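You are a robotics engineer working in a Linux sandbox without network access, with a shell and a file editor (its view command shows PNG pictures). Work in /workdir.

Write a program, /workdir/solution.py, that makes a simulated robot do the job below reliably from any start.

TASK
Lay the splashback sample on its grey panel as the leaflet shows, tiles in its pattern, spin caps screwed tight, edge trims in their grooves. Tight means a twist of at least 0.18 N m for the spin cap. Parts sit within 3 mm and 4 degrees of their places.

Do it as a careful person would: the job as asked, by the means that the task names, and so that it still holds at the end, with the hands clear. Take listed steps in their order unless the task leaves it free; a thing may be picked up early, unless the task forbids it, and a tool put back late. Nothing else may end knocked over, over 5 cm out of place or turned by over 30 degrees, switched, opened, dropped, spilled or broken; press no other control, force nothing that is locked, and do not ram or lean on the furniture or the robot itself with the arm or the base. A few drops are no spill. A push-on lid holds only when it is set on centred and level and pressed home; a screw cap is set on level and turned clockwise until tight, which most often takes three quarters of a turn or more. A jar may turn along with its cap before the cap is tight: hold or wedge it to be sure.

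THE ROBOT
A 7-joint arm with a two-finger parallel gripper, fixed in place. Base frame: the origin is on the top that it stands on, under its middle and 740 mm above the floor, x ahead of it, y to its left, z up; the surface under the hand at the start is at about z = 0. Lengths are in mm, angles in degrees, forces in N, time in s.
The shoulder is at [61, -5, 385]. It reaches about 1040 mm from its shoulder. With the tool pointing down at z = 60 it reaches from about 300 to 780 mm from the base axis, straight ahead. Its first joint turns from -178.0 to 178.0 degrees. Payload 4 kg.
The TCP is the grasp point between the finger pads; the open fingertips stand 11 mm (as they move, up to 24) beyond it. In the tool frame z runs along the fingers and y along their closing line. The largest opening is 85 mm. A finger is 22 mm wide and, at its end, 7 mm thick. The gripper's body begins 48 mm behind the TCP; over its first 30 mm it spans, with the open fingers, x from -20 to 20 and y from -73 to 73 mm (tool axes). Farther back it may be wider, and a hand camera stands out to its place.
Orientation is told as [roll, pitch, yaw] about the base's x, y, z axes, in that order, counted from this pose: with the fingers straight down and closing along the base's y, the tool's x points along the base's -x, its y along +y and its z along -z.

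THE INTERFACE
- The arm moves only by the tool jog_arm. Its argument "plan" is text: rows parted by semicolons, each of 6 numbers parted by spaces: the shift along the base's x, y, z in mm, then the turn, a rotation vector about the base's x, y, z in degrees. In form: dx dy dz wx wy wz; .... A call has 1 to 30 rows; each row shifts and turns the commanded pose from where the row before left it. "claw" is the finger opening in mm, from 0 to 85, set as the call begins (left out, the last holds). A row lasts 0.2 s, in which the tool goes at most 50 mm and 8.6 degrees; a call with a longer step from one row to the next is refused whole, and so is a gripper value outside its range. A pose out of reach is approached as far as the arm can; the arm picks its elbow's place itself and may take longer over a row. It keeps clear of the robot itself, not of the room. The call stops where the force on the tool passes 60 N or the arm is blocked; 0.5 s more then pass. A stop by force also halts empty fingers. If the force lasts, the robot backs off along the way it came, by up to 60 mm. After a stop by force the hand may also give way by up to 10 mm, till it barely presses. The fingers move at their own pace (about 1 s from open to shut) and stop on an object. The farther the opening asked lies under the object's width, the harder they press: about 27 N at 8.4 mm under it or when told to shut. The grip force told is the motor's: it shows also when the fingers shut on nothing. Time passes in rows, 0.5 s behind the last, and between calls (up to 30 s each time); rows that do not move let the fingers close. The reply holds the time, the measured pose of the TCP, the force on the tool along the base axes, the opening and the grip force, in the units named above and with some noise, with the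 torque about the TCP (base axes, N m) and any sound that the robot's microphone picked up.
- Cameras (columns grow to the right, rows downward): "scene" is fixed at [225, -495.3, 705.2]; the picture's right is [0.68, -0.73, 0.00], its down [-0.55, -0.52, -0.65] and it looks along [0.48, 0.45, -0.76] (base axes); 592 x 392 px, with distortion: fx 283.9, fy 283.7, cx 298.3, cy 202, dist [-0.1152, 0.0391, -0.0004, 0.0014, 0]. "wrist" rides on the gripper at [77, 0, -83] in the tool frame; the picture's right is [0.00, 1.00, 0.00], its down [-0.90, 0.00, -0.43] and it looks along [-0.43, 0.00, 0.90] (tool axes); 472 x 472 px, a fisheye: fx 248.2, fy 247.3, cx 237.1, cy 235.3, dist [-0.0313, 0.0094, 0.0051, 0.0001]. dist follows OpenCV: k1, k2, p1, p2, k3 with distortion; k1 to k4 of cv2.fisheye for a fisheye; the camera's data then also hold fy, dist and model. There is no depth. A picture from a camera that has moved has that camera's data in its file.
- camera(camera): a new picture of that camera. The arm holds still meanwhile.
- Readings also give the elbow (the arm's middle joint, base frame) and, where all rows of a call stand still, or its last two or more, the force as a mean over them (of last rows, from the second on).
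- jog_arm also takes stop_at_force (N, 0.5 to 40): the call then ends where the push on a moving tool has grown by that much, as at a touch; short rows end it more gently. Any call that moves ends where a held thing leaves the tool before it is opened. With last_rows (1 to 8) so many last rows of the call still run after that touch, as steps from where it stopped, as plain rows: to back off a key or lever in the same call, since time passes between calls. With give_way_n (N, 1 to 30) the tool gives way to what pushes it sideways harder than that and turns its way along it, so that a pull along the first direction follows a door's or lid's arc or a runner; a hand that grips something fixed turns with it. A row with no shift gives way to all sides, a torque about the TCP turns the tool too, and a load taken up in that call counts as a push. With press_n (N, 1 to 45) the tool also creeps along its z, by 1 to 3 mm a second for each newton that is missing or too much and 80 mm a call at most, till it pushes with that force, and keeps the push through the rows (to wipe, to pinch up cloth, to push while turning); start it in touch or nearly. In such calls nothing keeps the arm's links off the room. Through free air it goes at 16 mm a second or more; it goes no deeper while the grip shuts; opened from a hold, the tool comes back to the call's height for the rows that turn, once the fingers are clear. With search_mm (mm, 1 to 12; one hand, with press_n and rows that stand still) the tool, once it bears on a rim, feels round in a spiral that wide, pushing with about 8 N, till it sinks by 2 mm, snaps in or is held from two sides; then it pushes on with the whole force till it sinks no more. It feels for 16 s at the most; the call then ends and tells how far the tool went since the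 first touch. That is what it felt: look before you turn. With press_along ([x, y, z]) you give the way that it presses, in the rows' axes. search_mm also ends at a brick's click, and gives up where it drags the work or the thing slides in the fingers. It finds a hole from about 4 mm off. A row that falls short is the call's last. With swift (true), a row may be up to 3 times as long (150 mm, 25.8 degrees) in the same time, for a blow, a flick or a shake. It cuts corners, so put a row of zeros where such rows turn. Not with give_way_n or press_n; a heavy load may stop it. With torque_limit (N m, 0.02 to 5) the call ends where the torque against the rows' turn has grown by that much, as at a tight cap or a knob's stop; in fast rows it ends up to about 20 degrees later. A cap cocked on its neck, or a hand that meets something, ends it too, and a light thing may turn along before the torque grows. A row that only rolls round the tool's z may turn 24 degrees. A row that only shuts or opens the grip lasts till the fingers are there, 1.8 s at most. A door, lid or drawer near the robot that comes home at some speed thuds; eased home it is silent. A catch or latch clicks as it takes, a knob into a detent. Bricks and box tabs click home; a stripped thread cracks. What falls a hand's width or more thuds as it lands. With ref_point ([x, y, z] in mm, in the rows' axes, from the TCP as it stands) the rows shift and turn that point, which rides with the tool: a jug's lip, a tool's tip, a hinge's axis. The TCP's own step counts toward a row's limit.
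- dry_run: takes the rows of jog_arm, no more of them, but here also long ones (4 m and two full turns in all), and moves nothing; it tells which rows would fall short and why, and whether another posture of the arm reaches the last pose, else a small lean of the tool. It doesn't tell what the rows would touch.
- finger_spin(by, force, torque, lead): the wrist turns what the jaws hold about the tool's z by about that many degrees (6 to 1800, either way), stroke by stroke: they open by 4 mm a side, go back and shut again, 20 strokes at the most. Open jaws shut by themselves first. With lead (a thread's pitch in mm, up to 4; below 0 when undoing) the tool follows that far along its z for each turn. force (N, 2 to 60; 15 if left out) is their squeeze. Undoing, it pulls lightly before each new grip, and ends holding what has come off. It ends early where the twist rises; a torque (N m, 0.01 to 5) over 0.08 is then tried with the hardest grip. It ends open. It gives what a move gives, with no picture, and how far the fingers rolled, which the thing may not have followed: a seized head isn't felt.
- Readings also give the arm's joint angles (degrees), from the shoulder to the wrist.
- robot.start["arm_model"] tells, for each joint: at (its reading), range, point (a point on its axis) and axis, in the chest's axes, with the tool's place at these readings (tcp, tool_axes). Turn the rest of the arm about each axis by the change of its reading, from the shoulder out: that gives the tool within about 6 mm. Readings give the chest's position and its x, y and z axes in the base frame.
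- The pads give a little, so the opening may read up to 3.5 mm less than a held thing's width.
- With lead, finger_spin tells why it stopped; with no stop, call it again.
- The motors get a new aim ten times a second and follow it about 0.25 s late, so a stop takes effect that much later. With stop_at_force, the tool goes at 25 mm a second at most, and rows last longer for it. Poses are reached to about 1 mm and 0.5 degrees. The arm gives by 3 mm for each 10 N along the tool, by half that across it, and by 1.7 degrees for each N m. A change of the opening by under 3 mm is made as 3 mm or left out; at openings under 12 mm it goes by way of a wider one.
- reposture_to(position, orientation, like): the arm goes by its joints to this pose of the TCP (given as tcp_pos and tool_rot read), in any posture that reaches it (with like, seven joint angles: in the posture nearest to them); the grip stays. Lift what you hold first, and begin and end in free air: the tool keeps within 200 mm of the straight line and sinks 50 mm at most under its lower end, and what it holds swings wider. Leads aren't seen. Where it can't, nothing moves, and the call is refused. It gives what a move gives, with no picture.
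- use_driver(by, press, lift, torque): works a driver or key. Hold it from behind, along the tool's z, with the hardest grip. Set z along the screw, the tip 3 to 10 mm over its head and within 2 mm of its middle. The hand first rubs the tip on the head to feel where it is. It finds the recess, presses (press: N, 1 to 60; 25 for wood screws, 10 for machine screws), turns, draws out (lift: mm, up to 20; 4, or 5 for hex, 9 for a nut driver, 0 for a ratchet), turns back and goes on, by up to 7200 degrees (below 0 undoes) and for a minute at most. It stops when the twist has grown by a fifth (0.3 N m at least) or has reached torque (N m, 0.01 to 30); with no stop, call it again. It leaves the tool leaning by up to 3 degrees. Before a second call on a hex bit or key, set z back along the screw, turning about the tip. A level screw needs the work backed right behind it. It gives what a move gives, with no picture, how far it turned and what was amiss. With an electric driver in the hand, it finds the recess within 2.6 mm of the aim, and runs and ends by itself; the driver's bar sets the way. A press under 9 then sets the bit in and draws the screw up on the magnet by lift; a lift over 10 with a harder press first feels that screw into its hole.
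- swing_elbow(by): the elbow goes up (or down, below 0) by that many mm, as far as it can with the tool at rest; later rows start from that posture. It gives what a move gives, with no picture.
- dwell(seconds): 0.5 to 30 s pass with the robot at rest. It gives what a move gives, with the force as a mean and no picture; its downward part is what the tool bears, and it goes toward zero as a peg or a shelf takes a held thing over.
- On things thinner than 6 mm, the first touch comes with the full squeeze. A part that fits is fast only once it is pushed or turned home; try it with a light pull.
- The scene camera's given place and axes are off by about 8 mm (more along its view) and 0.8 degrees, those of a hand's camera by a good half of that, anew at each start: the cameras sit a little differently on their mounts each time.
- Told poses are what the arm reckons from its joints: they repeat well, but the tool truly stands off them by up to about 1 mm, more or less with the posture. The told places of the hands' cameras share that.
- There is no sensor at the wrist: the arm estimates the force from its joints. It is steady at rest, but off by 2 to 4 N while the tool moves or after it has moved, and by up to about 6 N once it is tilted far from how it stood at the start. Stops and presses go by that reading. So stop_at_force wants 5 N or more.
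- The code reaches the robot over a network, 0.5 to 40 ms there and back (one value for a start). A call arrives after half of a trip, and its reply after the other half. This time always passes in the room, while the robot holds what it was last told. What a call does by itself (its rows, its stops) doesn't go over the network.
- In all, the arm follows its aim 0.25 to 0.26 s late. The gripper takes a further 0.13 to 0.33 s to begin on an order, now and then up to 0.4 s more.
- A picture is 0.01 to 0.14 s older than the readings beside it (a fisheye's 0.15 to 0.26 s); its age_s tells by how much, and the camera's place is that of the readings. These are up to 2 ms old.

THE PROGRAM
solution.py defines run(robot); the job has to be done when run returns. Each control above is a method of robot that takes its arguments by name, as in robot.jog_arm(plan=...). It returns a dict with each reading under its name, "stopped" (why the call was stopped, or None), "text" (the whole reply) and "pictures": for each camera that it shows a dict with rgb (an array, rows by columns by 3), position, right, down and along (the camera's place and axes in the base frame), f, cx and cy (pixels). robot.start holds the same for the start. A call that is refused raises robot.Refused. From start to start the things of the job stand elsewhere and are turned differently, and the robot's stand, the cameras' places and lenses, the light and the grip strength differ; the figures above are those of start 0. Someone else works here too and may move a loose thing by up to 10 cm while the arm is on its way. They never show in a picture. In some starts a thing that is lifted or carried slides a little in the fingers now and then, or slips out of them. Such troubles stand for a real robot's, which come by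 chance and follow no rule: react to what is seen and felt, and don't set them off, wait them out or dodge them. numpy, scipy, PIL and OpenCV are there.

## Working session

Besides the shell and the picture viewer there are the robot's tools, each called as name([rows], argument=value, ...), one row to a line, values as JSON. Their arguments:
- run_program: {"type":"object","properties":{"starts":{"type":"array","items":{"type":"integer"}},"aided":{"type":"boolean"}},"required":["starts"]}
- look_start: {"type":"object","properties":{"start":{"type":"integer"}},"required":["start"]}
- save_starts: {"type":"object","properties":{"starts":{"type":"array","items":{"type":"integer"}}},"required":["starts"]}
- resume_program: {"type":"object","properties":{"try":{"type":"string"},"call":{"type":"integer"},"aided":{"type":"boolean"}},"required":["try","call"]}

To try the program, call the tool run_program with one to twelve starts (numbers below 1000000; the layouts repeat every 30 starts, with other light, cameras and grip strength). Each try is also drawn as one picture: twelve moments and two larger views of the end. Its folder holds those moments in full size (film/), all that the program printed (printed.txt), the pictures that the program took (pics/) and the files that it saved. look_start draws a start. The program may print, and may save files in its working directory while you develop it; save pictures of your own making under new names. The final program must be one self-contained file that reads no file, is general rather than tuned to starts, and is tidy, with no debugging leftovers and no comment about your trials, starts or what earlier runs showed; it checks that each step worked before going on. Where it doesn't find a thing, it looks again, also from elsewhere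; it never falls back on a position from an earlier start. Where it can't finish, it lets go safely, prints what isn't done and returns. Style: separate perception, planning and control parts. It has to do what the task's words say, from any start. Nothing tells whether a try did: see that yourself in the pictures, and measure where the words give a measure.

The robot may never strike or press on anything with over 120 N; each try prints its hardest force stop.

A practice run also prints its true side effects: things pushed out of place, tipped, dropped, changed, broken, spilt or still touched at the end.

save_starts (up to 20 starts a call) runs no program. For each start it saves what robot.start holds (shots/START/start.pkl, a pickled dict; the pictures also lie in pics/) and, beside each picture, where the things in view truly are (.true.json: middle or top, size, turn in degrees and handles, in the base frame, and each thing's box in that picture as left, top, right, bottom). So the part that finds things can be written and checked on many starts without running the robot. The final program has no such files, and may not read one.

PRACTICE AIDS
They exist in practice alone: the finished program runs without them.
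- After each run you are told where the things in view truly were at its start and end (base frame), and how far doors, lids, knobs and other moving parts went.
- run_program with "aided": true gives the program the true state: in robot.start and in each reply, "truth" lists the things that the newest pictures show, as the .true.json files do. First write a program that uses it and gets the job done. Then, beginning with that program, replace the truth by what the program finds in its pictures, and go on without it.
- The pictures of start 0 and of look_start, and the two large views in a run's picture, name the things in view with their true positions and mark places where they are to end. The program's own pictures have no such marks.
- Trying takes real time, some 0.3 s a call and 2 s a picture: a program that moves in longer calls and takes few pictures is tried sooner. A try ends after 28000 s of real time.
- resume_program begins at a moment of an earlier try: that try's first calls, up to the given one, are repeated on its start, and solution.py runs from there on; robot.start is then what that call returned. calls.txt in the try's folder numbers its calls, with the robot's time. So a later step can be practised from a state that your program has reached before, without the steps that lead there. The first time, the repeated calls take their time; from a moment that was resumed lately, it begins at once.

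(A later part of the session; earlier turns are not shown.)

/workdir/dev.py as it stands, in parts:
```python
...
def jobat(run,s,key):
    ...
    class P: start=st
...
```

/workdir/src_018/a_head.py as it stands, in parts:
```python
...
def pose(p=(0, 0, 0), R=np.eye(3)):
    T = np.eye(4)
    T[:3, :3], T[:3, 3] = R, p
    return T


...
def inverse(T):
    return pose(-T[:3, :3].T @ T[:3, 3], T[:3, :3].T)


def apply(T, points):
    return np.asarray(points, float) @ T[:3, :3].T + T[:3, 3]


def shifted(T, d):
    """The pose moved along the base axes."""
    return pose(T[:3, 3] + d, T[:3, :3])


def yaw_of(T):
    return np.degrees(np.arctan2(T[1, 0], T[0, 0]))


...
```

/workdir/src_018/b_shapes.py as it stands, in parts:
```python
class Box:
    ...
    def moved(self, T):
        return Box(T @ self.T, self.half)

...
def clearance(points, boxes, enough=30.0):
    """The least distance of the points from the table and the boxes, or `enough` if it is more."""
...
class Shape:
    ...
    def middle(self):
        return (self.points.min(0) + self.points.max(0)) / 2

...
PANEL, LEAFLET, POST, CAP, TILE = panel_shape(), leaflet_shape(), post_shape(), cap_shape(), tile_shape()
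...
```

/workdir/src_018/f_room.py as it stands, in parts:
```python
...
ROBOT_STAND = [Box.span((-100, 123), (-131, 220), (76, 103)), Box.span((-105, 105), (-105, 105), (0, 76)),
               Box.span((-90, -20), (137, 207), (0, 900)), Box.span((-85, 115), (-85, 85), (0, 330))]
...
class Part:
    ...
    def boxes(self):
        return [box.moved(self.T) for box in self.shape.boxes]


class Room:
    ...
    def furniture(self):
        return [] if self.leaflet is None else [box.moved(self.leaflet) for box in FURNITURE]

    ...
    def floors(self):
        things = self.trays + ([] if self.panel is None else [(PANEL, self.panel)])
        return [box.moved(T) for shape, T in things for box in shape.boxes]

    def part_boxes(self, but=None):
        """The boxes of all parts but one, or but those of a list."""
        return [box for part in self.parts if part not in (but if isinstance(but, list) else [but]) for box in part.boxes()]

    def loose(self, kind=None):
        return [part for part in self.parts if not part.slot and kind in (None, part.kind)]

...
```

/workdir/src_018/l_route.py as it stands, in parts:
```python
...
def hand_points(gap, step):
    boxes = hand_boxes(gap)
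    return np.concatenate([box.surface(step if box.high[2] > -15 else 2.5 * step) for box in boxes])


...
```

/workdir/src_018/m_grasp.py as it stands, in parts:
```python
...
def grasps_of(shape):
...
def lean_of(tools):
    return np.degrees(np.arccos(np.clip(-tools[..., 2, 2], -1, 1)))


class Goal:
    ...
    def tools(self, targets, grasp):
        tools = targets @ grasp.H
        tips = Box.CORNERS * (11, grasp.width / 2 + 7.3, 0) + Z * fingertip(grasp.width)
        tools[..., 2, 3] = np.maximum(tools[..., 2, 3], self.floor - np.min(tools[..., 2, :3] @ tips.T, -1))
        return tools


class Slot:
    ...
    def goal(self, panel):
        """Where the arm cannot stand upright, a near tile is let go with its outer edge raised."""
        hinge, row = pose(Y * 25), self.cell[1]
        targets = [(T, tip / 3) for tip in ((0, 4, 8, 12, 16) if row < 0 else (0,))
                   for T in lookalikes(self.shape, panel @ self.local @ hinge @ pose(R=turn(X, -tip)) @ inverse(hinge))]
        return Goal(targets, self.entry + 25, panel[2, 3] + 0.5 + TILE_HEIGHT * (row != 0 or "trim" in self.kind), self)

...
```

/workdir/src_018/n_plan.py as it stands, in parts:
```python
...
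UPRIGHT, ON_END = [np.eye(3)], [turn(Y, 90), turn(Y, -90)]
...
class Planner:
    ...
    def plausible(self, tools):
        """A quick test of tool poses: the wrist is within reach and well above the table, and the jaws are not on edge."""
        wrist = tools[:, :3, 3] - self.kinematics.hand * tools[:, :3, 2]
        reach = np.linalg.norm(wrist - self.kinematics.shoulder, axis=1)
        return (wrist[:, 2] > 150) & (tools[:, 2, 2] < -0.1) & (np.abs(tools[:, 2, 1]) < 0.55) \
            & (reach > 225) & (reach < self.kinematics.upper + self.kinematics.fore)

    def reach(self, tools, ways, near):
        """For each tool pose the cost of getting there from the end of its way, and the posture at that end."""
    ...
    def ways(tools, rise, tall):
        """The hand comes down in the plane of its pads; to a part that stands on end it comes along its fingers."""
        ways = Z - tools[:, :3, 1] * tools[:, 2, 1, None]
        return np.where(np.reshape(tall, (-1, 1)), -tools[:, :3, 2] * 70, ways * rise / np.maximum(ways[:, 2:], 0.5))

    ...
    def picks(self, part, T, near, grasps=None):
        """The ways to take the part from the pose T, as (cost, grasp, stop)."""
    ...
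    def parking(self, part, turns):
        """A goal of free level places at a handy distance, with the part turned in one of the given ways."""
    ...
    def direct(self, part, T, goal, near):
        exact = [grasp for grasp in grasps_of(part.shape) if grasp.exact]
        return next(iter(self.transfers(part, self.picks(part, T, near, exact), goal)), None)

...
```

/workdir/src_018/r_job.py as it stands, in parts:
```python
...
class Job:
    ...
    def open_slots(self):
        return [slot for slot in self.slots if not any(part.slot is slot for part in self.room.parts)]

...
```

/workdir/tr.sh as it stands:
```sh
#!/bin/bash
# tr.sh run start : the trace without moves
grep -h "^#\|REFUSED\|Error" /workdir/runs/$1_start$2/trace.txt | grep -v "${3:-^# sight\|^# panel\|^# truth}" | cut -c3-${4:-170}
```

```bash
cd /workdir; ./tr.sh 018 170 | grep -n -A32 -m1 "===== near left tile" | cut -c1-175; echo ......; ./tr.sh 018 170 | grep -B3 -A12 "TROUBLE" | head -50 | cut -c1-175
```

```text
111:===== near left tile 623
112-examined green True 0.78 [453.24  78.32  19.8 ] 40.51 T[453.0, 78.0, 19.0] y90 t40
113-shoved green [-0. 40.  0.] [(array([466.7,  97.8,   5. ]), 'T[466.0, 98.0, 5.0] y90 t0')]
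114-===== near left tile 647
115-examined green True 0.80 [466.7   97.91   5.  ] 0.00 T[466.0, 98.0, 5.0] y90 t0
116-shoved green [ 0.41 40.    0.  ] [(array([467.4, 133.2,   5. ]), 'T[467.0, 134.0, 5.0] y89 t0')]
117-===== near left tile 666
118-examined green True 0.84 [467.58 133.35   5.  ] 0.00 T[467.0, 134.0, 5.0] y89 t0
119-shoved green [ -0.56 -40.     0.  ] [(array([467.1,  97.4,   5. ]), 'T[467.0, 98.0, 5.0] y89 t0')]
120-===== near left tile 689
121-examined green True 0.74 [467.34  97.44   5.  ] 0.00 T[467.0, 98.0, 5.0] y89 t0
122-shoved green [ 0.7  39.99  0.  ] [(array([467.8, 132.1,   5. ]), 'T[467.0, 132.0, 5.0] y89 t0')]
123-===== near left tile 711
124-examined green True 0.78 [467.76 131.97   5.  ] 0.00 T[467.0, 132.0, 5.0] y89 t0
125-shoved green [ -0.59 -40.     0.  ] [(array([467.4,  95.9,   5. ]), 'T[467.0, 96.0, 5.0] y89 t0')]
126-===== near left tile 733
127-examined green True 0.77 [467.39  95.83   5.  ] 0.00 T[467.0, 96.0, 5.0] y89 t0
128-shoved green [ 0.91 39.99  0.  ] [(array([468.3, 131.8,   5. ]), 'T[468.0, 132.0, 5.0] y89 t0')]
129-===== near left tile 752
130-examined green True 0.53 [468.18 131.63   5.  ] 0.00 T[468.0, 132.0, 5.0] y89 t0
131-shoved green [ -1.11 -39.98   0.  ] [(array([468. ,  99.2,   5. ]), 'T[468.0, 100.0, 5.0] y88 t0')]
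132-===== near left tile 775
133-examined green True 0.79 [468.31  99.35   5.  ] 0.00 T[468.0, 100.0, 5.0] y88 t0
134-shoved green [ 1.34 39.98  0.  ] [(array([468.9, 134.4,   5. ]), 'T[469.0, 135.0, 5.0] y88 t0')]
135-===== near left tile 795
136-examined green True 0.81 [469.31 134.78   5.  ] 0.00 T[469.0, 135.0, 5.0] y88 t0
137-shoved green [ -1.49 -39.97   0.  ] [(array([467.6,  99.9,   5. ]), 'T[467.0, 100.0, 5.0] y88 t0')]
138-===== near left tile 816
139-examined green True 0.80 [467.9  100.02   5.  ] 0.00 T[467.0, 100.0, 5.0] y88 t0
140-shoved green [ 1.59 39.97  0.  ] [(array([469.5, 135.8,   5. ]), 'T[469.0, 136.0, 5.0] y88 t0')]
141-===== near left tile 838
142-examined green True 0.78 [469.55 135.68   5.  ] 0.00 T[469.0, 136.0, 5.0] y88 t0
143-shoved green [ -1.81 -39.96   0.  ] [(array([469.9, 134.8,   5. ]), 'T[470.0, 135.0, 5.0] y87 t0')]
......
===== middle right tile 333
plan 4.76 slot 0.00 0.00 50
pick green [213.99 576.27  14.  ] 0.00 0.73 [ 0.43 -0.5   0.   -0.    0.    0.11] T[213.0, 577.0, 14.0] y10 t0
TROUBLE the part slipped out of the fingers
===== middle right tile 352
===== middle right tile 370
plan 5.57 slot 0.00 0.00 50
pick green [377.51 600.34  14.  ] 0.00 0.71 [ 0.3   0.41  0.    0.   -0.    0.1 ] T[377.0, 601.0, 14.0] y5 t0
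TROUBLE the fingers did not shut on the tile
===== middle right tile 381
===== middle right tile 390
plan 4.15 slot 0.00 0.00 50
pick green [296.02 576.26  14.  ] 0.00 0.71 [ 0.58  0.01  0.    0.   -0.    0.08] T[296.0, 577.0, 14.0] y4 t0
lowered 0.48 0.48 [-0.31  0.25 -0.48  0.01 -0.03 -0.07]
inserted [ 0.04  0.51  0.18  0.02 -0.61  0.05] T[336.0, 61.0, 29.0] y-90 t0
RESULT middle right tile 0.66 [0.87 0.61 0.   0.   0.   0.01] [336.37  60.5   29.  ] T[336.0, 60.0, 29.0] y-90 t0
===== middle right tile 427
nudge None None
===== far centre tile 427
plan 8.29 slot 10.00 10.00 50
pick green [489.97 609.55  14.  ] 0.00 0.80 [-2.77  0.37  0.    0.    0.    0.06] T[490.0, 610.0, 14.0] y5 t0
```

```bash
cd /workdir && ./tr.sh 018 171 | grep -A22 -m1 "===== near left tile" | cut -c1-175; echo .....176; ./tr.sh 018 176 | grep -A40 -m1 "===== near left tile" | cut -c1-175
```

```text
===== near left tile 621
examined green True 0.59 [554.54 594.69  10.18] 15.32 T[555.0, 595.0, 11.0] y-84 t16
shoved green [  4.49 -39.75   0.  ] [(array([565.8, 558.9,  10. ]), 'T[566.0, 560.0, 10.0] y-82 t10')]
===== near left tile 647
examined green True 0.86 [565.67 558.88  10.09] 9.28 T[566.0, 560.0, 10.0] y-82 t10
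shoved green [  5.84 -39.57   0.  ] [(array([575.1, 522.8,   5. ]), 'T[575.0, 523.0, 5.0] y-82 t0')]
===== near left tile 669
examined green True 0.79 [574.89 522.8    5.  ] 0.00 T[575.0, 523.0, 5.0] y-82 t0
shoved green [24.77  3.4   0.  ] [(array([575.2, 523.3,   5. ]), 'T[575.0, 523.0, 5.0] y-82 t0')]
===== near left tile 690
examined green True 0.70 [575.   522.67   5.  ] 0.00 T[575.0, 523.0, 5.0] y-82 t0
shoved green [24.77  3.4   0.  ] [(array([575.1, 523.1,   5. ]), 'T[575.0, 523.0, 5.0] y-82 t0')]
===== near left tile 710
examined green True 0.72 [574.87 522.85   5.  ] 0.00 T[575.0, 523.0, 5.0] y-82 t0
shoved green [24.77  3.37  0.  ] [(array([575.2, 522.9,   5. ]), 'T[575.0, 523.0, 5.0] y-82 t0')]
===== near left tile 733
examined green True 0.85 [574.99 522.84   5.  ] 0.00 T[575.0, 523.0, 5.0] y-82 t0
shoved green [24.77  3.39  0.  ] [(array([575.2, 523.2,   5. ]), 'T[575.0, 523.0, 5.0] y-82 t0')]
===== near left tile 753
examined green True 0.69 [574.94 522.5    5.  ] 0.00 T[575.0, 523.0, 5.0] y-82 t0
shoved green [24.77  3.38  0.  ] [(array([575.3, 523. ,   5. ]), 'T[575.0, 523.0, 5.0] y-82 t0')]
===== near left tile 773
examined green True 0.71 [575.02 522.7    5.  ] 0.00 T[575.0, 523.0, 5.0] y-82 t0
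.....176
===== near left tile 544
plan 10.74 slot 20.00 20.00 50
pick green [ 27.54 297.64  14.  ] 0.00 0.86 [ 0.69  0.33  0.    0.   -0.    0.33] T[28.0, 298.0, 14.0] y120 t0
TROUBLE the part slipped out of the fingers
===== near left tile 557
===== near left tile 566
plan 10.95 slot 20.00 20.00 50
pick green [ 27.48 298.53  14.  ] 0.00 0.88 [-0.14  0.06  0.    0.   -0.    0.08] T[28.0, 299.0, 14.0] y119 t0
lowered -0.43 -0.43 [ 0.31 -0.06  0.43  0.02 -0.17 -0.16]
inserted [-0.12 -0.38  6.12 -0.07  0.22  0.4 ] T[247.0, 74.0, 35.0] y-43 t0
RESULT near left tile 0.72 [ 0.28 -0.54  0.    0.    0.    0.32] [247.47  73.13  29.  ] T[248.0, 74.0, 29.0] y-43 t0
===== near left tile 602
nudge None None
===== near right tile 602
examined blue True 0.66 [372.57 397.4   13.48] 9.85 T[373.0, 398.0, 14.0] y52 t10
shoved blue [24.49 31.63  0.  ] [(array([394.7, 425.3,  10.1]), 'T[395.0, 426.0, 10.0] y51 t6')]
===== near right tile 627
examined blue True 0.87 [394.88 425.19   9.84] 5.68 T[395.0, 426.0, 10.0] y51 t6
shoved blue [24.87 31.33  0.  ] [(array([404.3, 436.5,   5. ]), 'T[404.0, 437.0, 5.0] y50 t0')]
===== near right tile 651
TROUBLE no tile was found that can be taken
===== near right tile 651
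===== near right tile 660
TROUBLE no tile was found that can be taken
===== near right tile 660
===== near right tile 669
TROUBLE no tile was found that can be taken
===== near right tile 669
===== near right tile 678
TROUBLE no tile was found that can be taken
===== near right tile 678
===== near right tile 687
TROUBLE no tile was found that can be taken
===== near right tile 687
===== near right tile 696
TROUBLE no tile was found that can be taken
===== near right tile 696
===== near right tile 705
TROUBLE no tile was found that can be taken
===== near right tile 705
===== near right tile 714
```

```bash
cd /workdir && cat > a3.py <<'EOF'
from dev import *
for s,key,kind in ((171,621,'green'),(171,669,'green'),(176,602,'blue'),(176,651,'blue'),(170,623,'green'),(170,647,'green')):
    job=jobat('018',s,key); r=job.room; P=job.planner; near=np.array(job.log[-1]['state']['joint angles'])
    slot=job.open_slots()[0]; goal=slot.goal(r.panel)
    for part in r.loose(kind):
        t=time.time(); picks=P.picks(part,part.T,near)
        print(s,key,slot.name,part.middle,'leaflet frame',apply(inverse(r.leaflet),part.middle),'picks',len(picks),'exact',sum(p[1].exact for p in picks),'direct',bool(P.direct(part,part.T,goal,near)),'park',len(P.parking(part,UPRIGHT).targets))
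        grasps=grasps_of(part.shape); tools=part.T@np.array([g.H for g in grasps]); ways=P.ways(tools,50,False); c,q=P.reach(tools,ways,near); print('   plausible',P.plausible(tools).sum(),'reach',np.isfinite(c).sum(), 'rising',clearance(np.concatenate([apply(shifted(part.T,Z*k),part.shape.points) for k in (8,30,50)]),ROBOT_STAND+[b for o in r.loose() if o is not part for b in o.boxes()]))
    print('   leaflet',r.leaflet[:3,3],yaw_of(r.leaflet),[ (p.kind,p.middle.round()) for p in r.loose() if p.shape is TILE])
    del job
EOF
python3 a3.py
```

```text
171 621 near left tile [554.37 594.73  11.72] leaflet frame [-426.59   60.85   11.72] picks 0 exact 0 direct False park 48
   plausible 60 reach 10 rising 8.300982944887323
   leaflet [491.66 168.41   0.  ] -90.24965725991284 [('blue', array([488., 411.,  14.])), ('green', array([554., 595.,  12.]))]
171 669 near left tile [575.08 522.8    5.  ] leaflet frame [-354.75   81.88    5.  ] picks 0 exact 0 direct False park 48
   plausible 130 reach 42 rising 8.0
   leaflet [491.66 168.41   0.  ] -90.24965725991284 [('blue', array([488., 411.,  14.])), ('green', array([575., 523.,   5.]))]
176 602 near right tile [372.82 398.19  13.51] leaflet frame [-252.     46.84   13.51] picks 0 exact 0 direct False park 42
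   plausible 220 reach 82 rising 7.273665568873275
   leaflet [516.93 186.22   0.  ] -45.260603362888105 [('blue', array([373., 398.,  14.]))]
176 651 near right tile [404.25 436.54   5.  ] leaflet frame [-257.11   96.16    5.  ] picks 0 exact 0 direct False park 42
   plausible 220 reach 44 rising 8.0
   leaflet [516.93 186.22   0.  ] -45.260603362888105 [('blue', array([404., 437.,   5.]))]
170 623 near left tile [453.27  77.72  20.04] leaflet frame [ 90.06 -46.96  20.04] picks 0 exact 0 direct False park 48
   plausible 30 reach 18 rising 7.72334974527557
   leaflet [500.29 167.74   0.  ] -90.0400581504302 [('blue', array([504., 444.,  14.])), ('green', array([453.,  78.,  20.]))]
170 647 near left tile [466.73  97.76   5.  ] leaflet frame [ 70.01 -33.52   5.  ] picks 0 exact 0 direct False park 48
   plausible 280 reach 212 rising 8.0
   leaflet [500.29 167.74   0.  ] -90.0400581504302 [('blue', array([504., 444.,  14.])), ('green', array([467.,  98.,   5.]))]
```

```bash
cd /workdir && cat > a3.py <<'EOF'
from dev import *
import collections
def why(P,part,near,T=None):
    r=P.room; T=part.T if T is None else T
    named=[('stand',ROBOT_STAND),('sheet',r.furniture()[:1]),('lstand',r.furniture()[1:2]),('carcass',r.furniture()[2:]),('floors',r.floors()),('parts',r.part_boxes(part)),('table',[])]
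    grasps=grasps_of(part.shape); tools=T@np.array([g.H for g in grasps]); ways=P.ways(tools,50,False); c,q=P.reach(tools,ways,near); res=[]
    for n in np.flatnonzero(np.isfinite(c)):
        g=grasps[n]; op=min(85,round(g.width+7)); pts=apply(tools[n],np.r_[hand_points(op,5.0),hand_points(round(g.width),8.0)]); tips=pts[:,2]<tools[n][2,3]+5
        d={}
        for name,b in named:
            off=0 if name=='table' else 100
            bb=[x.moved(pose(Z*off)) for x in b]
            d[name+'-tip']=clearance(pts[tips]+Z*off,bb,9); d[name]=min(clearance(pts[~tips]+Z*off+ways[n]*sh,bb,13) for sh in (0,.5,1))-4
        k=min(d,key=d.get); res.append((d[k],k,g.width,lean_of(tools[n]),c[n]))
    res.sort(reverse=True); print('   ',collections.Counter(x[1] for x in res)); print('   ',['%.1f %s w%.0f lean%.0f c%.1f'%x for x in res[:5]])
if __name__=='__main__':
  for s,key,kind in ((171,621,'green'),(171,669,'green'),(176,602,'blue'),(176,651,'blue'),(170,623,'green'),(170,647,'green')):
    job=jobat('018',s,key); r=job.room; P=job.planner; near=np.array(job.log[-1]['state']['joint angles'])
    for part in r.loose(kind):
        print(s,key,part.middle,'tray frame',apply(inverse(r.trays[0][1]),part.middle),'x axis in leaflet',r.leaflet[:3,:3].T@part.T[:3,0],'z',r.leaflet[:3,:3].T@part.T[:3,2]); why(P,part,near)
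    del job
EOF
python3 a3.py
```

```text
171 621 [554.37 594.73  11.72] tray frame [-96.11 179.68  11.72] x axis in leaflet [0.99 0.12 0.  ] z [-0.03  0.26  0.96]
    Counter({'floors-tip': 8, 'table-tip': 2})
    ['-4.1 table-tip w49 lean23 c1.0', '-4.1 table-tip w49 lean23 c0.5', '-4.3 floors-tip w49 lean11 c0.7', '-4.3 floors-tip w49 lean11 c0.3', '-4.4 floors-tip w49 lean23 c1.2']
171 669 [575.08 522.8    5.  ] tray frame [-24.2  200.47   5.  ] x axis in leaflet [0.99 0.14 0.  ] z [-0. -0.  1.]
    Counter({'floors-tip': 24, 'table-tip': 14, 'sheet': 4})
    ['-0.2 floors-tip w50 lean0 c0.8', '-0.2 floors-tip w50 lean0 c0.8', '-0.8 floors-tip w50 lean10 c0.8', '-1.3 sheet w50 lean0 c0.3', '-1.3 sheet w50 lean0 c0.3']
176 602 [372.82 398.19  13.51] tray frame [ 78.06 169.4   13.51] x axis in leaflet [-0.13  0.98 -0.17] z [0.01 0.17 0.98]
    Counter({'sheet': 46, 'sheet-tip': 24, 'table-tip': 12})
    ['-5.0 sheet-tip w50 lean42 c4.0', '-5.0 sheet-tip w50 lean42 c2.8', '-5.7 sheet-tip w50 lean34 c3.1', '-5.7 sheet-tip w50 lean34 c1.3', '-5.9 sheet-tip w50 lean22 c2.0']
176 651 [404.25 436.54   5.  ] tray frame [ 73.26 218.75   5.  ] x axis in leaflet [ 0.1 -1.  -0. ] z [ 0. -0.  1.]
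    Counter({'table-tip': 26, 'sheet': 16, 'lstand': 2})
    ['-13.3 sheet w50 lean52 c1.5', '-13.5 sheet w50 lean60 c1.7', '-13.9 table-tip w50 lean52 c3.3', '-16.1 sheet w50 lean44 c3.1', '-16.1 sheet w50 lean44 c1.3']
170 623 [453.27  77.72  20.04] tray frame [444.37  34.16  20.04] x axis in leaflet [-1.   -0.    0.01] z [0.01 0.64 0.77]
    Counter({'floors-tip': 18})
    ['-7.5 floors-tip w49 lean24 c1.0', '-7.5 floors-tip w49 lean24 c1.0', '-7.6 floors-tip w49 lean25 c0.9', '-7.6 floors-tip w49 lean25 c1.2', '-7.6 floors-tip w49 lean14 c0.8']
170 647 [466.73  97.76   5.  ] tray frame [425.46  49.15   5.  ] x axis in leaflet [ 1.   -0.01  0.  ] z [-0.  0.  1.]
    Counter({'floors-tip': 166, 'table-tip': 30, 'sheet': 16})
    ['-10.0 floors-tip w50 lean20 c1.4', '-10.0 floors-tip w50 lean20 c0.8', '-10.0 floors-tip w50 lean20 c1.4', '-10.0 floors-tip w50 lean20 c0.8', '-10.0 floors-tip w50 lean20 c1.2']
```

View /workdir/runs/018_start176/film.png

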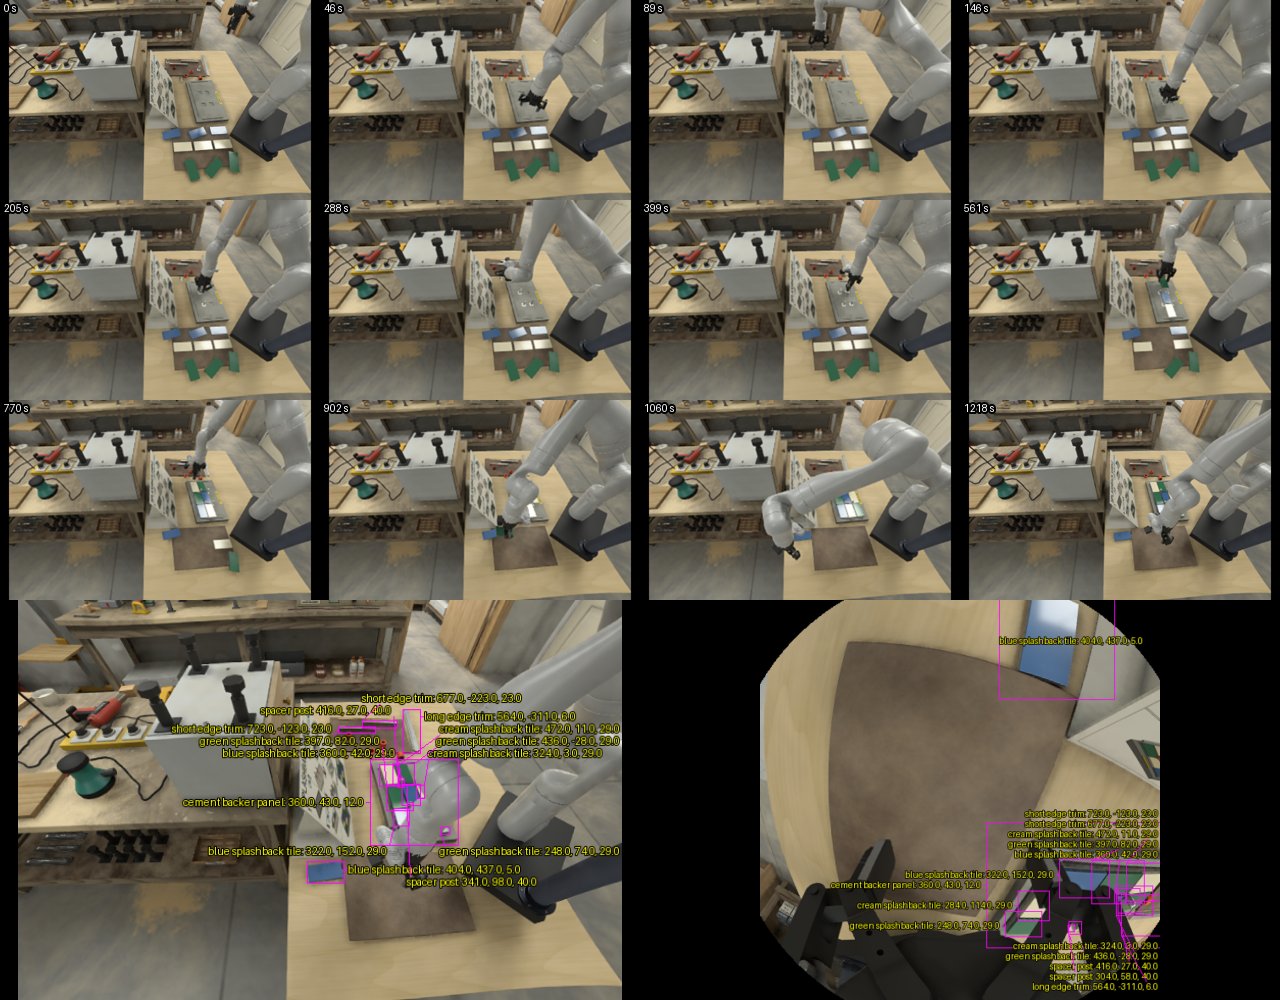

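```bash
cd /workdir && for s in 175 151; do echo "..... $s"; ./tr.sh 018 $s | grep -A22 -m1 "===== long trim" | cut -c1-175; done; echo .... 159; ./tr.sh 018 159 | grep -A75 -m1 "===== long trim" | grep -v ===== | cut -c1-175
```

```text
..... 175
===== long trim 1324
examined long trim True 0.59 [ 352.59 -307.84    6.  ] 90.00 None
===== long trim 1338
plan 26.56 park 32.00 58.00 25.00
pick long trim [ 353.13 -308.15    6.  ] 90.00 0.59 [ 0.53 -0.31  0.   -0.   -0.    0.04] None
put down long trim [366.41 440.23 170.59] None
===== long trim 1375
examined long trim False 0.67 [390.75 230.87  72.02] 6.19 None
===== long trim 1393
TROUBLE there is no clear way
===== long trim 1411
===== long trim 1420
TROUBLE there is no clear way
===== long trim 1420
===== long trim 1438
TROUBLE there is no clear way
===== long trim 1438
===== long trim 1456
TROUBLE there is no clear way
===== long trim 1456
===== long trim 1474
TROUBLE there is no clear way
===== long trim 1474
..... 151
===== long trim 1254
examined long trim True 0.57 [ 453.1  -359.73    6.  ] 90.00 None
===== long trim 1268
examined long trim True 0.58 [ 452.97 -359.7     6.  ] 90.00 None
shoved long trim [  1.72 -24.94   0.  ] [(array([ 454.9, -377.9,    6. ]), None)]
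===== long trim 1296
examined long trim True 0.55 [ 455.38 -378.46    6.  ] 90.00 None
===== long trim 1308
plan 25.99 park 20.00 70.00 25.00
pick long trim [ 455.22 -379.11    6.  ] 90.00 0.55 [-0.15 -0.64  0.   -0.    0.   -0.06] None
put down long trim [427.32 389.39 166.79] None
===== long trim 1346
TROUBLE there is no clear way
===== long trim 1352
===== long trim 1370
TROUBLE there is no clear way
===== long trim 1370
===== long trim 1388
TROUBLE there is no clear way
===== long trim 1388
===== long trim 1406
TROUBLE there is no clear way
===== long trim 1406
.... 159
examined long trim True 0.36 [ 824.74 -198.04   29.68] 47.74 None
examined long trim False 0.36 [ 824.74 -198.04   29.68] 47.74 None
examined long trim False 0.88 [ 716.81 -154.59   12.77] 1.34 T[704.0, -103.0, 23.0] y45 t0
examined long trim False 0.57 [756.06 -48.56  21.5 ] 180.00 None
examined long trim False 0.71 [ 614.01 -263.85   11.02] 0.74 None
examined long trim False 0.86 [ 716.59 -155.58   21.5 ] 0.00 T[704.0, -103.0, 23.0] y45 t0
examined long trim False 0.57 [756.39 -48.43  21.5 ] 180.00 None
examined long trim False 0.56 [756.36 -48.03  21.5 ] 180.00 None
examined long trim True 0.35 [ 820.35 -205.84   27.72] 45.53 None
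examined long trim False 0.35 [ 820.35 -205.84   27.72] 45.53 None
examined long trim False 0.33 [ 825.94 -193.8    22.07] 138.14 None
examined long trim False 0.87 [ 716.52 -155.56   21.5 ] 0.00 T[704.0, -103.0, 23.0] y45 t0
examined long trim False 0.32 [460.77 100.05  55.2 ] 145.12 None
examined long trim True 0.31 [407.22 133.37  52.88] 5.77 None
plan 3.08 slot 5.77 0.00 12
pick long trim [406.48 132.67  52.88] 5.77 0.31 [-0.74 -0.71  0.   -0.   -0.    0.02] None
TROUBLE the fingers did not shut on the long trim
examined long trim False 0.43 [416.38 123.72  36.5 ] 0.00 None
examined long trim False 0.44 [409.34 132.17  36.5 ] 0.00 None
examined long trim False 0.42 [416.06 124.06  36.5 ] 0.00 None
examined long trim False 0.43 [416.37 123.77  36.5 ] 0.00 None
GIVING UP too many tries
```

```bash
cd /workdir && ./tr.sh 018 177 "^# panel" | grep -A70 -m1 "===== long trim" | grep -v REFUSED | cut -c1-150; grep -n "drag\|Drag\|wipe" src_016/*.py | cut -c1-200
```

```text
===== long trim 1009
examined long trim True 0.48 [ 655.51 -206.02    6.  ] 90.00 None
===== long trim 1022
plan 24.65 park 20.00 70.00 25.00
pick long trim [ 656.09 -206.33    6.  ] 90.00 0.48 [ 0.59 -0.3   0.   -0.    0.   -0.07] None
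sight 0.51 [ 0.07 -0.37 -0.    0.04  0.01 -0.05]
sight 0.40 [ 0.41  1.05 -0.03  0.16  0.05 -0.16]
sight 0.41 [ 0.54  0.14 -0.02  0.01  0.03  0.01]
put down long trim [ 483.11 -304.61  150.  ] None
===== long trim 1048
plan 9.43 slot 70.00 20.00 12
pick long trim [ 482.58 -304.74  150.  ] 90.00 0.48 [-0.53 -0.13  0.    0.    0.    0.  ] None
sight 0.65 [-0.29  0.56  0.01  0.2  -0.02 -0.41]
sight 0.43 [19.71  0.07  7.18  0.1   0.01 -0.21]
sight 0.40 [10.91 -0.47  3.99 -0.04  0.   -0.03]
sight 0.40 [-0.1   0.1   0.    0.03 -0.   -0.06]
touch [-2.69 -0.37  0.73 -0.14  0.01 -0.26] [397.2  238.45  24.  ] None
lowered 4.70 4.70 [ 0.36  0.62 -4.7  -0.32  0.47 -0.18]
sight 0.41 [-2.09  0.25 -0.7   0.05 -0.01 -0.1 ]
inserted [-1.86 -0.27  4.71  0.57 -0.1   0.29] None
touch [-2.12  0.   -0.98 -0.1  -0.09 -0.02] [396.97 237.52  24.  ] None
lowered 5.10 5.10 [-0.95 -0.22 -5.1   0.    0.   -0.07]
sight 0.42 [-0.75 -0.14  0.02 -0.04 -0.04 -0.02]
inserted [-0.17  1.01  4.82 -0.04  0.04  0.07] None
touch [-0.69  0.15 -0.65  0.07  0.04 -0.08] [397.03 237.09  24.  ] None
lowered 5.10 5.10 [ 0.86  1.5  -5.1  -0.41  0.13  0.31]
sight 0.41 [-0.14 -0.27  0.01 -0.04 -0.01 -0.07]
inserted [-0.12 -1.03  4.94  0.32  0.2  -0.36] None
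touch [ 0.27 -0.07  0.3   0.04  0.11  0.07] [397.56 237.8   24.  ] None
lowered 4.90 4.90 [-0.71  0.42 -4.9   0.07 -0.07 -0.11]
sight 0.45 [-0.6  -0.15  0.02 -0.09 -0.03  0.19]
inserted [ 0.31  0.4   4.68 -0.11  0.03 -0.1 ] None
touch [-0.78 -0.05 -0.84  0.07  0.03  0.14] [396.97 236.74  24.  ] None
lowered 5.20 5.20 [ 0.44 -0.97 -5.2   0.22  0.35 -0.05]
sight 0.49 [-0.68 -0.1   0.02 -0.01 -0.04 -0.1 ]
inserted [-1.23  0.52  5.15  0.04 -0.36  0.14] None
touch [-0.39 -0.   -0.36  0.14  0.14  0.02] [397.44 236.91  24.  ] None
lowered 5.10 5.10 [ 0.31  0.73 -5.1   0.01  0.27 -0.06]
sight 0.56 [-0.69  0.21  0.02  0.01 -0.03  0.03]
inserted [-0.18 -0.76  4.94  0.21 -0.17  0.04] None
touch [-20.53   0.54  -7.8   -0.17  -0.07  -0.14] [382.41 252.33  24.  ] None
lowered 5.00 5.00 [-0.14  0.17 -5.    0.07 -0.07  0.22]
sight 0.67 [ 0.04  0.13  0.02  0.06 -0.02 -0.2 ]
inserted [ 0.33 -0.18  5.   -0.1   0.02 -0.01] None
TROUBLE the long trim does not go in
===== long trim 1181
sight 0.56 [ 0.12 -0.36  0.02 -0.08 -0.01  0.01]
sight 0.54 [-0.1  -0.14  0.02 -0.05 -0.02  0.03]
sight 0.50 [ 0.58  0.26 -0.02  0.01  0.04  0.2 ]
sight 0.47 [ 0.34 -0.2  -0.02 -0.04  0.03  0.11]
put down long trim [ 482.96 -304.81  150.  ] None
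===== long trim 1223
plan 9.16 slot 70.00 20.00 12
pick long trim [ 482.63 -304.9   150.  ] 90.00 0.48 [-0.33 -0.08  0.    0.    0.    0.  ] None
sight 0.46 [ 0.31  0.21 -0.01  0.11  0.02 -0.24]
sight 0.66 [-0.36  0.36  0.02  0.16 -0.03 -0.4 ]
touch [ 1.45 -0.47  0.16 -0.06  0.01  0.05] [399.42 235.29  24.  ] None
lowered 4.40 4.40 [-0.43  0.17 -4.4   0.13 -0.13  0.43]
sight 0.65 [ 2.56 -0.11  0.96  0.01 -0.02 -0.12]
inserted [ 3.16 -0.05  4.37 -0.32  0.02 -0.34] None
touch [ 1.04  0.4   0.26 -0.27 -0.08  0.29] [398.6  236.38  24.  ] None
lowered 4.60 4.60 [-0.87  0.3  -4.6  -0.07 -0.07 -0.28]
sight 0.78 [ 2.05 -0.09  0.74 -0.05 -0.    0.1 ]
inserted [ 2.94  0.54  4.58 -0.01  0.1   0.17] None
touch [ 1.39 -0.34  0.4  -0.26 -0.3  -0.07] [398.91 237.04  24.  ] None
lowered 2.90 2.90 [ 0.13  0.02 -2.9  -0.2   0.2   0.19]
sight 0.65 [ 2.89  0.42  1.09  0.04 -0.01  0.09]
inserted [ 3.02 -0.38  2.88  0.35  0.01 -0.26] None
touch [-0.43 -0.31 -0.39  0.03 -0.29  0.28] [398.06 236.65  24.  ] None
lowered 2.80 2.80 [-1.15  0.55 -2.8   0.    0.14  0.44]
src_016/m_grasp.py:6:Drag = collections.namedtuple("Drag", "part stop shift")
src_016/n_plan.py:161:    def drag(self, part, near):
src_016/n_plan.py:172:                    return Drag(part, stop, shift)
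src_016/n_plan.py:181:        steps = itertools.chain((self.aside(part, near) for part in parts + close), (self.drag(part, near) for part in flat))
src_016/n_plan.py:185:        """The next transfer or drag toward filling the slot; None if there is none. What lies loose on the panel is seen to first."""
src_016/p_arm.py:94:    def wipe(self, shift):
src_016/r_job.py:195:            arm.wipe(onward)
src_016/r_job.py:199:    def drag(self, plan):
src_016/r_job.py:206:        trace("dragged", part.kind, plan.shift, part.middle)
src_016/r_job.py:208:        trace("after drag", [(p.middle.round(1), true_near(p.middle)) for p in self.room.loose(part.kind)])
src_016/r_job.py:383:        if isinstance(plan, Drag):
src_016/r_job.py:384:            return self.drag(plan)
```

```bash
cd /workdir && for s in 178 155 162; do echo "..... $s"; ./tr.sh 018 $s "^# panel\|REFUSED" | grep -A200 -m1 "===== long trim" | grep -v "^nudge\|=====" | cut -c1-125 | awk '!/^sight/ || ($0 ~ /\[ *-?[0-9][0-9]\.|\[ *-?[2-9]\./)'; done; echo ..... 177;  ./tr.sh 018 177 "^# panel\|REFUSED\|^# sight\|clear way" | grep -A200 -m1 "===== long trim 12[2-9]" | grep -v "=====" | cut -c1-125 | tail -n +14
```

```text
..... 178
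examined long trim True 0.60 [ 224.52 -324.89   22.5 ] 0.00 None
plan 2.83 slot 0.00 0.00 12
pick long trim [ 224.19 -325.28   22.5 ] 0.00 0.60 [-0.32 -0.39  0.    0.    0.    0.05] None
touch [-0.69  0.48 -0.61 -0.07 -0.07 -0.09] [431.16 114.26  24.  ] None
lowered 0.20 0.20 [-0.01  0.1  -0.2  -0.    0.   -0.01]
inserted [-0.07 -0.25  0.1   0.04 -0.01  0.06] None
examined long trim True 0.64 [421.1 114.6  31.5] 0.00 None
RESULT long trim 0.64 [-0.4  -0.39  0.    0.    0.   -0.08] [421.1 114.6  31.5] None
examined short trim True 0.59 [ 290.08 -292.48   22.5 ] 0.00 T[290.0, -292.0, 23.0] y-13 t0
plan 1.63 slot 0.00 0.00 12
pick short trim [ 289.74 -292.62   22.5 ] 0.00 0.59 [-0.34 -0.14  0.   -0.   -0.   -0.03] T[290.0, -292.0, 23.0] y-13 t0
touch [ 0.15  0.09 -0.13  0.09 -0.16 -0.22] [334.9  284.22  24.  ] T[335.0, 285.0, 37.0] y0 t0
lowered 0.00 0.00 [ 0.02  0.1  -0.   -0.3  -0.   -0.27]
inserted [-0.12  0.2  -0.01  0.29  0.01  0.36] T[334.0, 276.0, 32.0] y0 t0
examined short trim True 0.60 [334.31 275.53  31.5 ] 0.00 T[334.0, 275.0, 32.0] y0 t0
RESULT left trim 0.60 [-0.53 -0.13  0.   -0.   -0.    0.02] [334.31 275.53  31.5 ] T[334.0, 275.0, 32.0] y0 t0
examined short trim True 0.60 [ 397.81 -269.31   22.5 ] 0.00 T[398.0, -269.0, 23.0] y-13 t0
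plan 2.94 slot 0.00 0.00 12
pick short trim [ 397.46 -269.53   22.5 ] 0.00 0.60 [-0.35 -0.22  0.   -0.    0.   -0.12] T[398.0, -269.0, 23.0] y-13 t0
touch [-0.03 -0.07 -0.53 -0.23  0.02  0.11] [334.81 -55.49  24.  ] T[335.0, -55.0, 36.0] y0 t1
lowered -0.10 -0.10 [0.21 0.16 0.1  0.2  0.   0.35]
inserted [-0.06  0.12 -0.1  -0.25  0.   -0.32] T[335.0, -45.0, 32.0] y0 t0
examined short trim True 0.61 [335.27 -45.61  31.5 ] 0.00 T[335.0, -45.0, 32.0] y0 t0
RESULT right trim 0.61 [ 0.27  0.64  0.    0.   -0.    0.1 ] [335.27 -45.61  31.5 ] T[335.0, -45.0, 32.0] y0 t0
DOUBT long trim [ 0.  0.  0.  0.  0. -0.]
examined long trim True 0.67 [421.06 114.19  31.5 ] 0.00 None
DOUBT left trim [-0.  0.  0.  0.  0. -0.]
examined short trim True 0.61 [334.29 275.48  31.5 ] 0.00 T[334.0, 275.0, 32.0] y0 t0
DOUBT right trim [ 0. -0.  0.  0.  0.  0.]
examined short trim True 0.59 [335.33 -45.55  31.5 ] 0.00 T[335.0, -45.0, 32.0] y0 t0
..... 155
examined long trim True 0.48 [ 362.96 -267.68   22.5 ] 0.00 None
plan 2.78 slot 0.00 0.00 12
pick long trim [ 363.98 -268.3    22.5 ] 0.00 0.48 [ 1.02 -0.61  0.   -0.   -0.   -0.04] None
touch [-0.94  0.24 -0.25 -0.15  0.19 -0.12] [462.56 177.66  24.  ] None
lowered 0.10 0.10 [-0.32 -0.23 -0.1   0.2   0.1   0.08]
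inserted [ 0.41  0.76 -0.01  0.05 -0.19 -0.09] None
examined long trim True 0.45 [452.19 175.95  31.5 ] 0.00 None
RESULT long trim 0.45 [ 1.03  0.04  0.   -0.   -0.   -0.13] [452.19 175.95  31.5 ] None
examined short trim True 0.47 [ 537.94 -148.92   12.5 ] 0.00 T[539.0, -150.0, 12.0] y89 t0
examined short trim True 0.48 [ 410.39 -174.83   22.5 ] 0.00 T[411.0, -175.0, 23.0] y1 t0
plan 1.29 slot 0.00 0.00 12
pick short trim [ 538.81 -148.22   12.5 ] 0.00 0.47 [ 0.87  0.7   0.   -0.    0.    0.  ] T[539.0, -150.0, 12.0] y89 t0
touch [ 0.06 -0.41 -0.03  0.11 -0.09  0.09] [363.13 345.82  24.  ] T[364.0, 345.0, 36.0] y-179 t0
lowered 1.90 1.90 [-0.61 -0.65 -1.9   0.5   0.01  0.06]
inserted [ 0.44  0.03  1.88 -0.47 -0.    0.03] T[365.0, 336.0, 32.0] y-179 t0
touch [ 0.21  0.38  1.18 -0.03 -0.   -0.05] [363.17 344.9   24.  ] T[364.0, 345.0, 36.0] y-179 t0
lowered 4.60 4.60 [-0.83 -0.28 -4.6   0.   -0.1   0.08]
inserted [ 0.99  0.49  4.68 -0.21  0.1   0.01] T[365.0, 336.0, 36.0] y-179 t0
touch [-0.16 -0.26  0.08  0.01  0.    0.08] [363.25 345.93  24.  ] T[364.0, 345.0, 36.0] y-179 t0
lowered 0.30 0.30 [-0.    0.45 -0.3  -0.1  -0.   -0.1 ]
inserted [-0.06 -0.24  0.3   0.08  0.13  0.11] T[365.0, 336.0, 32.0] y-179 t0
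examined short trim True 0.53 [363.31 335.43  31.5 ] 0.00 T[364.0, 336.0, 32.0] y-179 t0
RESULT left trim 0.53 [-0.18 -1.06  0.   -0.    0.    0.35] [363.31 335.43  31.5 ] T[364.0, 336.0, 32.0] y-179 t0
plan 2.14 slot 0.00 0.00 12
pick short trim [ 410.33 -174.3    22.5 ] 0.00 0.48 [-0.06  0.53  0.    0.    0.   -0.04] T[411.0, -175.0, 23.0] y1 t0
touch [ 0.21 -0.16 -0.24 -0.06  0.04  0.04] [367.87   6.36  24.  ] T[369.0, 6.0, 36.0] y1 t0
lowered -0.10 -0.10 [-0.5   0.31  0.1   0.1  -0.1  -0.06]
inserted [ 0.72 -0.57 -0.09 -0.07  0.12  0.01] T[369.0, 15.0, 32.0] y0 t0
examined short trim True 0.54 [368.19  14.94  31.5 ] 0.00 T[369.0, 15.0, 32.0] y1 t0
RESULT right trim 0.54 [ 0.7  -0.05  0.    0.    0.   -0.09] [368.19  14.94  31.5 ] T[369.0, 15.0, 32.0] y1 t0
DOUBT middle right tile [-4.89 -0.16  0.    0.   -0.   -0.44]
examined green True 0.63 [367.75  72.82  29.  ] 0.00 T[369.0, 72.0, 29.0] y-89 t0
DOUBT long trim [ 0. -0.  0.  0.  0. -0.]
examined long trim True 0.45 [452.37 175.41  31.5 ] 0.00 None
DOUBT left trim [ 0.  0.  0.  0.  0. -0.]
examined short trim True 0.50 [363.36 335.35  31.5 ] 0.00 T[364.0, 336.0, 32.0] y-179 t0
DOUBT right trim [ 0. -0.  0.  0.  0. -0.]
examined short trim True 0.52 [367.93  14.9   31.5 ] 0.00 T[369.0, 15.0, 32.0] y1 t0
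..... 162
examined long trim False 0.74 [ 404.78 -327.68   26.38] 77.89 None
examined long trim True 0.59 [ 383.   -369.39   22.5 ] 0.00 None
plan 2.99 slot 0.00 0.00 12
pick long trim [ 383.53 -369.29   22.5 ] 0.00 0.59 [ 0.52  0.1   0.   -0.   -0.   -0.01] None
touch [-0.16 -0.55 -0.21 -0.1   0.13  0.09] [409.12  68.3   24.  ] None
lowered -0.30 -0.30 [ 0.04 -0.27  0.3  -0.1  -0.1   0.15]
inserted [ 0.47  0.03 -0.16 -0.1   0.33 -0.19] None
examined long trim True 0.62 [399.51  68.13  31.5 ] 0.00 None
RESULT long trim 0.62 [ 0.64 -0.11  0.    0.    0.   -0.06] [399.51  68.13  31.5 ] None
examined short trim True 0.55 [ 576.39 -277.46    6.  ] 90.00 T[577.0, -278.0, 6.0] y-93 t90
examined short trim True 0.62 [ 332.93 -323.52   22.5 ] 0.00 T[333.0, -324.0, 23.0] y0 t0
plan 1.75 slot 0.00 0.00 12
pick short trim [ 333.02 -323.26   22.5 ] 0.00 0.62 [ 0.09  0.26  0.    0.   -0.   -0.  ] T[333.0, -324.0, 23.0] y0 t0
TROUBLE the part slipped out of the fingers
examined short trim True 0.59 [ 393.99 -203.83   15.  ] 90.00 T[395.0, -204.0, 15.0] y32 t90
plan 26.94 park 20.00 70.00 25.00
pick short trim [ 576.65 -278.19    6.  ] 90.00 0.55 [-0.25 -0.63  0.    0.    0.   -0.03] T[577.0, -278.0, 6.0] y-93 t90
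put down short trim [395.56 396.79  87.  ] T[395.0, 397.0, 115.0] y150 t90
plan 11.40 slot 70.00 20.00 12
pick short trim [395.57 395.54  87.  ] 90.00 0.55 [ 0.01 -1.25  0.    0.    0.    0.  ] T[395.0, 396.0, 87.0] y-13 t90
touch [-0.16  0.36  0.07 -0.19 -0.1  -0.15] [319.38 241.75  24.  ] T[319.0, 241.0, 36.0] y-2 t1
lowered -0.10 -0.10 [ 0.19 -0.36  0.1   0.18 -0.31 -0.36]
inserted [-0.23  0.29 -0.15 -0.22  0.29  0.34] T[319.0, 232.0, 32.0] y-2 t0
examined short trim True 0.66 [318.54 231.91  31.5 ] 0.00 T[319.0, 232.0, 32.0] y-2 t0
RESULT left trim 0.66 [-0.45 -0.74  0.   -0.    0.   -0.04] [318.54 231.91  31.5 ] T[319.0, 232.0, 32.0] y-2 t0
plan 25.68 park 44.00 46.00 25.00
pick short trim [ 394.8  -203.65   15.  ] 90.00 0.59 [ 0.81  0.17  0.    0.   -0.   -0.03] T[395.0, -204.0, 15.0] y32 t90
TROUBLE there is no clear way
put down short trim [395.54 421.95  87.  ] T[395.0, 422.0, 116.0] y91 t90
plan 10.55 slot 58.00 32.00 12
pick short trim [395.13 421.26  87.  ] 90.00 0.59 [0.51 0.3  0.   0.   0.   0.  ] T[394.0, 422.0, 87.0] y-95 t90
touch [ 0.36 -0.14  0.05 -0.05 -0.09  0.08] [307.46 -97.23  24.  ] T[307.0, -98.0, 36.0] y178 t0
lowered 0.20 0.20 [-0.44  0.01 -0.2   0.67 -0.23  0.02]
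inserted [ 0.36 -0.29  0.33 -0.59  0.2   0.08] T[307.0, -88.0, 32.0] y178 t1
examined short trim True 0.64 [306.79 -88.2   31.5 ] 0.00 T[308.0, -88.0, 32.0] y178 t0
RESULT right trim 0.64 [-0.73  0.46  0.    0.   -0.   -0.08] [306.79 -88.2   31.5 ] T[308.0, -88.0, 32.0] y178 t0
DOUBT far left tile [ 1.16  2.46  0.    0.    0.   -0.06]
examined blue True 0.81 [372.46 172.35  29.  ] 0.00 T[373.0, 173.0, 29.0] y-92 t0
DOUBT long trim [ 0.  0.  0.  0.  0. -0.]
examined long trim True 0.63 [399.48  68.08  31.5 ] 0.00 None
DOUBT left trim [ 0.  0.  0.  0.  0. -0.]
examined short trim True 0.61 [318.61 231.85  31.5 ] 0.00 T[319.0, 232.0, 32.0] y-2 t0
DOUBT right trim [ 0. -0.  0.  0.  0. -0.]
examined short trim True 0.63 [307.11 -88.13  31.5 ] 0.00 T[308.0, -88.0, 32.0] y178 t0
..... 177
inserted [ 1.04  0.32  2.74  0.08  0.02 -0.21] None
touch [ 0.45 -0.15 -0.07  0.15 -0.08  0.19] [397.8  236.66  24.  ] None
lowered 3.00 3.00 [ 0.43 -1.08 -3.    0.21  0.08  0.22]
inserted [-0.74  0.23  3.01 -0.09 -0.18 -0.19] None
touch [-0.   -0.12  0.4  -0.01 -0.08  0.01] [397.95 236.37  24.  ] None
lowered 2.40 2.40 [-0.14 -0.02 -2.4  -0.13  0.13 -0.13]
inserted [ 2.43  0.08  2.43  0.23 -0.09  0.01] None
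touch [-0.38 -0.3  -0.32 -0.08 -0.09 -0.17] [397.38 236.86  24.  ] None
lowered 2.40 2.40 [-0.34 -0.69 -2.4   0.2  -0.2   0.38]
inserted [ 1.99 -0.21  2.66 -0.05 -0.19 -0.26] None
TROUBLE the long trim does not go in
put down long trim [ 483.24 -304.27  150.  ] None
plan 9.16 slot 70.00 20.00 12
pick long trim [ 482.98 -304.34  150.  ] 90.00 0.48 [-0.26 -0.07  0.    0.    0.    0.  ] None
touch [ 1.29 -0.    0.96 -0.23 -0.15  0.12] [399.47 235.75  24.  ] None
lowered 0.00 0.00 [-0.46  0.11 -0.    0.28  0.15  0.13]
inserted [ 6.01  0.12  0.09 -0.11 -0.29 -0.05] None
examined long trim True 0.60 [391.78 230.75  31.5 ] 0.00 None
RESULT long trim 0.60 [-0.5   0.49  0.   -0.   -0.   -0.08] [391.78 230.75  31.5 ] None
examined short trim True 0.52 [ 610.46 -126.15   22.5 ] 0.00 T[611.0, -128.0, 23.0] y44 t0
examined short trim True 0.53 [649.41 -23.55  22.5 ] 0.00 T[650.0, -25.0, 23.0] y44 t0
plan 2.02 slot 0.00 0.00 12
pick short trim [649.19 -23.94  22.5 ] 0.00 0.53 [-0.22 -0.39  0.    0.    0.    0.05] T[650.0, -25.0, 23.0] y44 t0
touch [-0.05 -0.31  0.13  0.01  0.01 -0.03] [210.39 286.92  24.  ] T[211.0, 288.0, 36.0] y45 t0
lowered -0.10 -0.10 [-0.04 -0.37  0.1  -0.   -0.    0.02]
inserted [ 0.42  0.18 -0.1   0.12 -0.08  0.07] T[218.0, 281.0, 32.0] y45 t0
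examined short trim True 0.56 [217.32 280.8   31.5 ] 0.00 T[218.0, 281.0, 32.0] y45 t0
RESULT left trim 0.56 [ 0.26 -0.27  0.   -0.    0.    0.01] [217.32 280.8   31.5 ] T[218.0, 281.0, 32.0] y45 t0
plan 2.09 slot 0.00 0.00 12
pick short trim [ 610.31 -125.92   22.5 ] 0.00 0.52 [-0.16  0.24  0.    0.    0.    0.  ] T[611.0, -128.0, 23.0] y44 t0
touch [-0.17 -0.18 -0.36  0.19  0.03 -0.09] [452.65  50.87  24.  ] T[453.0, 49.0, 36.0] y45 t1
lowered 0.30 0.30 [-0.77 -0.16 -0.3  -0.14 -0.14 -0.15]
inserted [ 0.18 -0.08  0.29  0.17  0.09  0.19] T[446.0, 56.0, 32.0] y45 t0
examined short trim True 0.58 [445.96  57.23  31.5 ] 0.00 T[446.0, 56.0, 32.0] y45 t0
RESULT right trim 0.58 [0.52 0.32 0.   0.   0.   0.04] [445.96  57.23  31.5 ] T[446.0, 56.0, 32.0] y45 t0
DOUBT long trim [-0.  0.  0.  0.  0. -0.]
examined long trim True 0.61 [392.1  230.55  31.5 ] 0.00 None
DOUBT left trim [ 0.  0.  0.  0.  0. -0.]
examined short trim True 0.48 [217.65 281.25  31.5 ] 0.00 T[218.0, 281.0, 32.0] y45 t0
DOUBT right trim [-0. -0.  0.  0.  0. -0.]
examined short trim True 0.58 [445.63  56.85  31.5 ] 0.00 T[446.0, 56.0, 32.0] y45 t0
```

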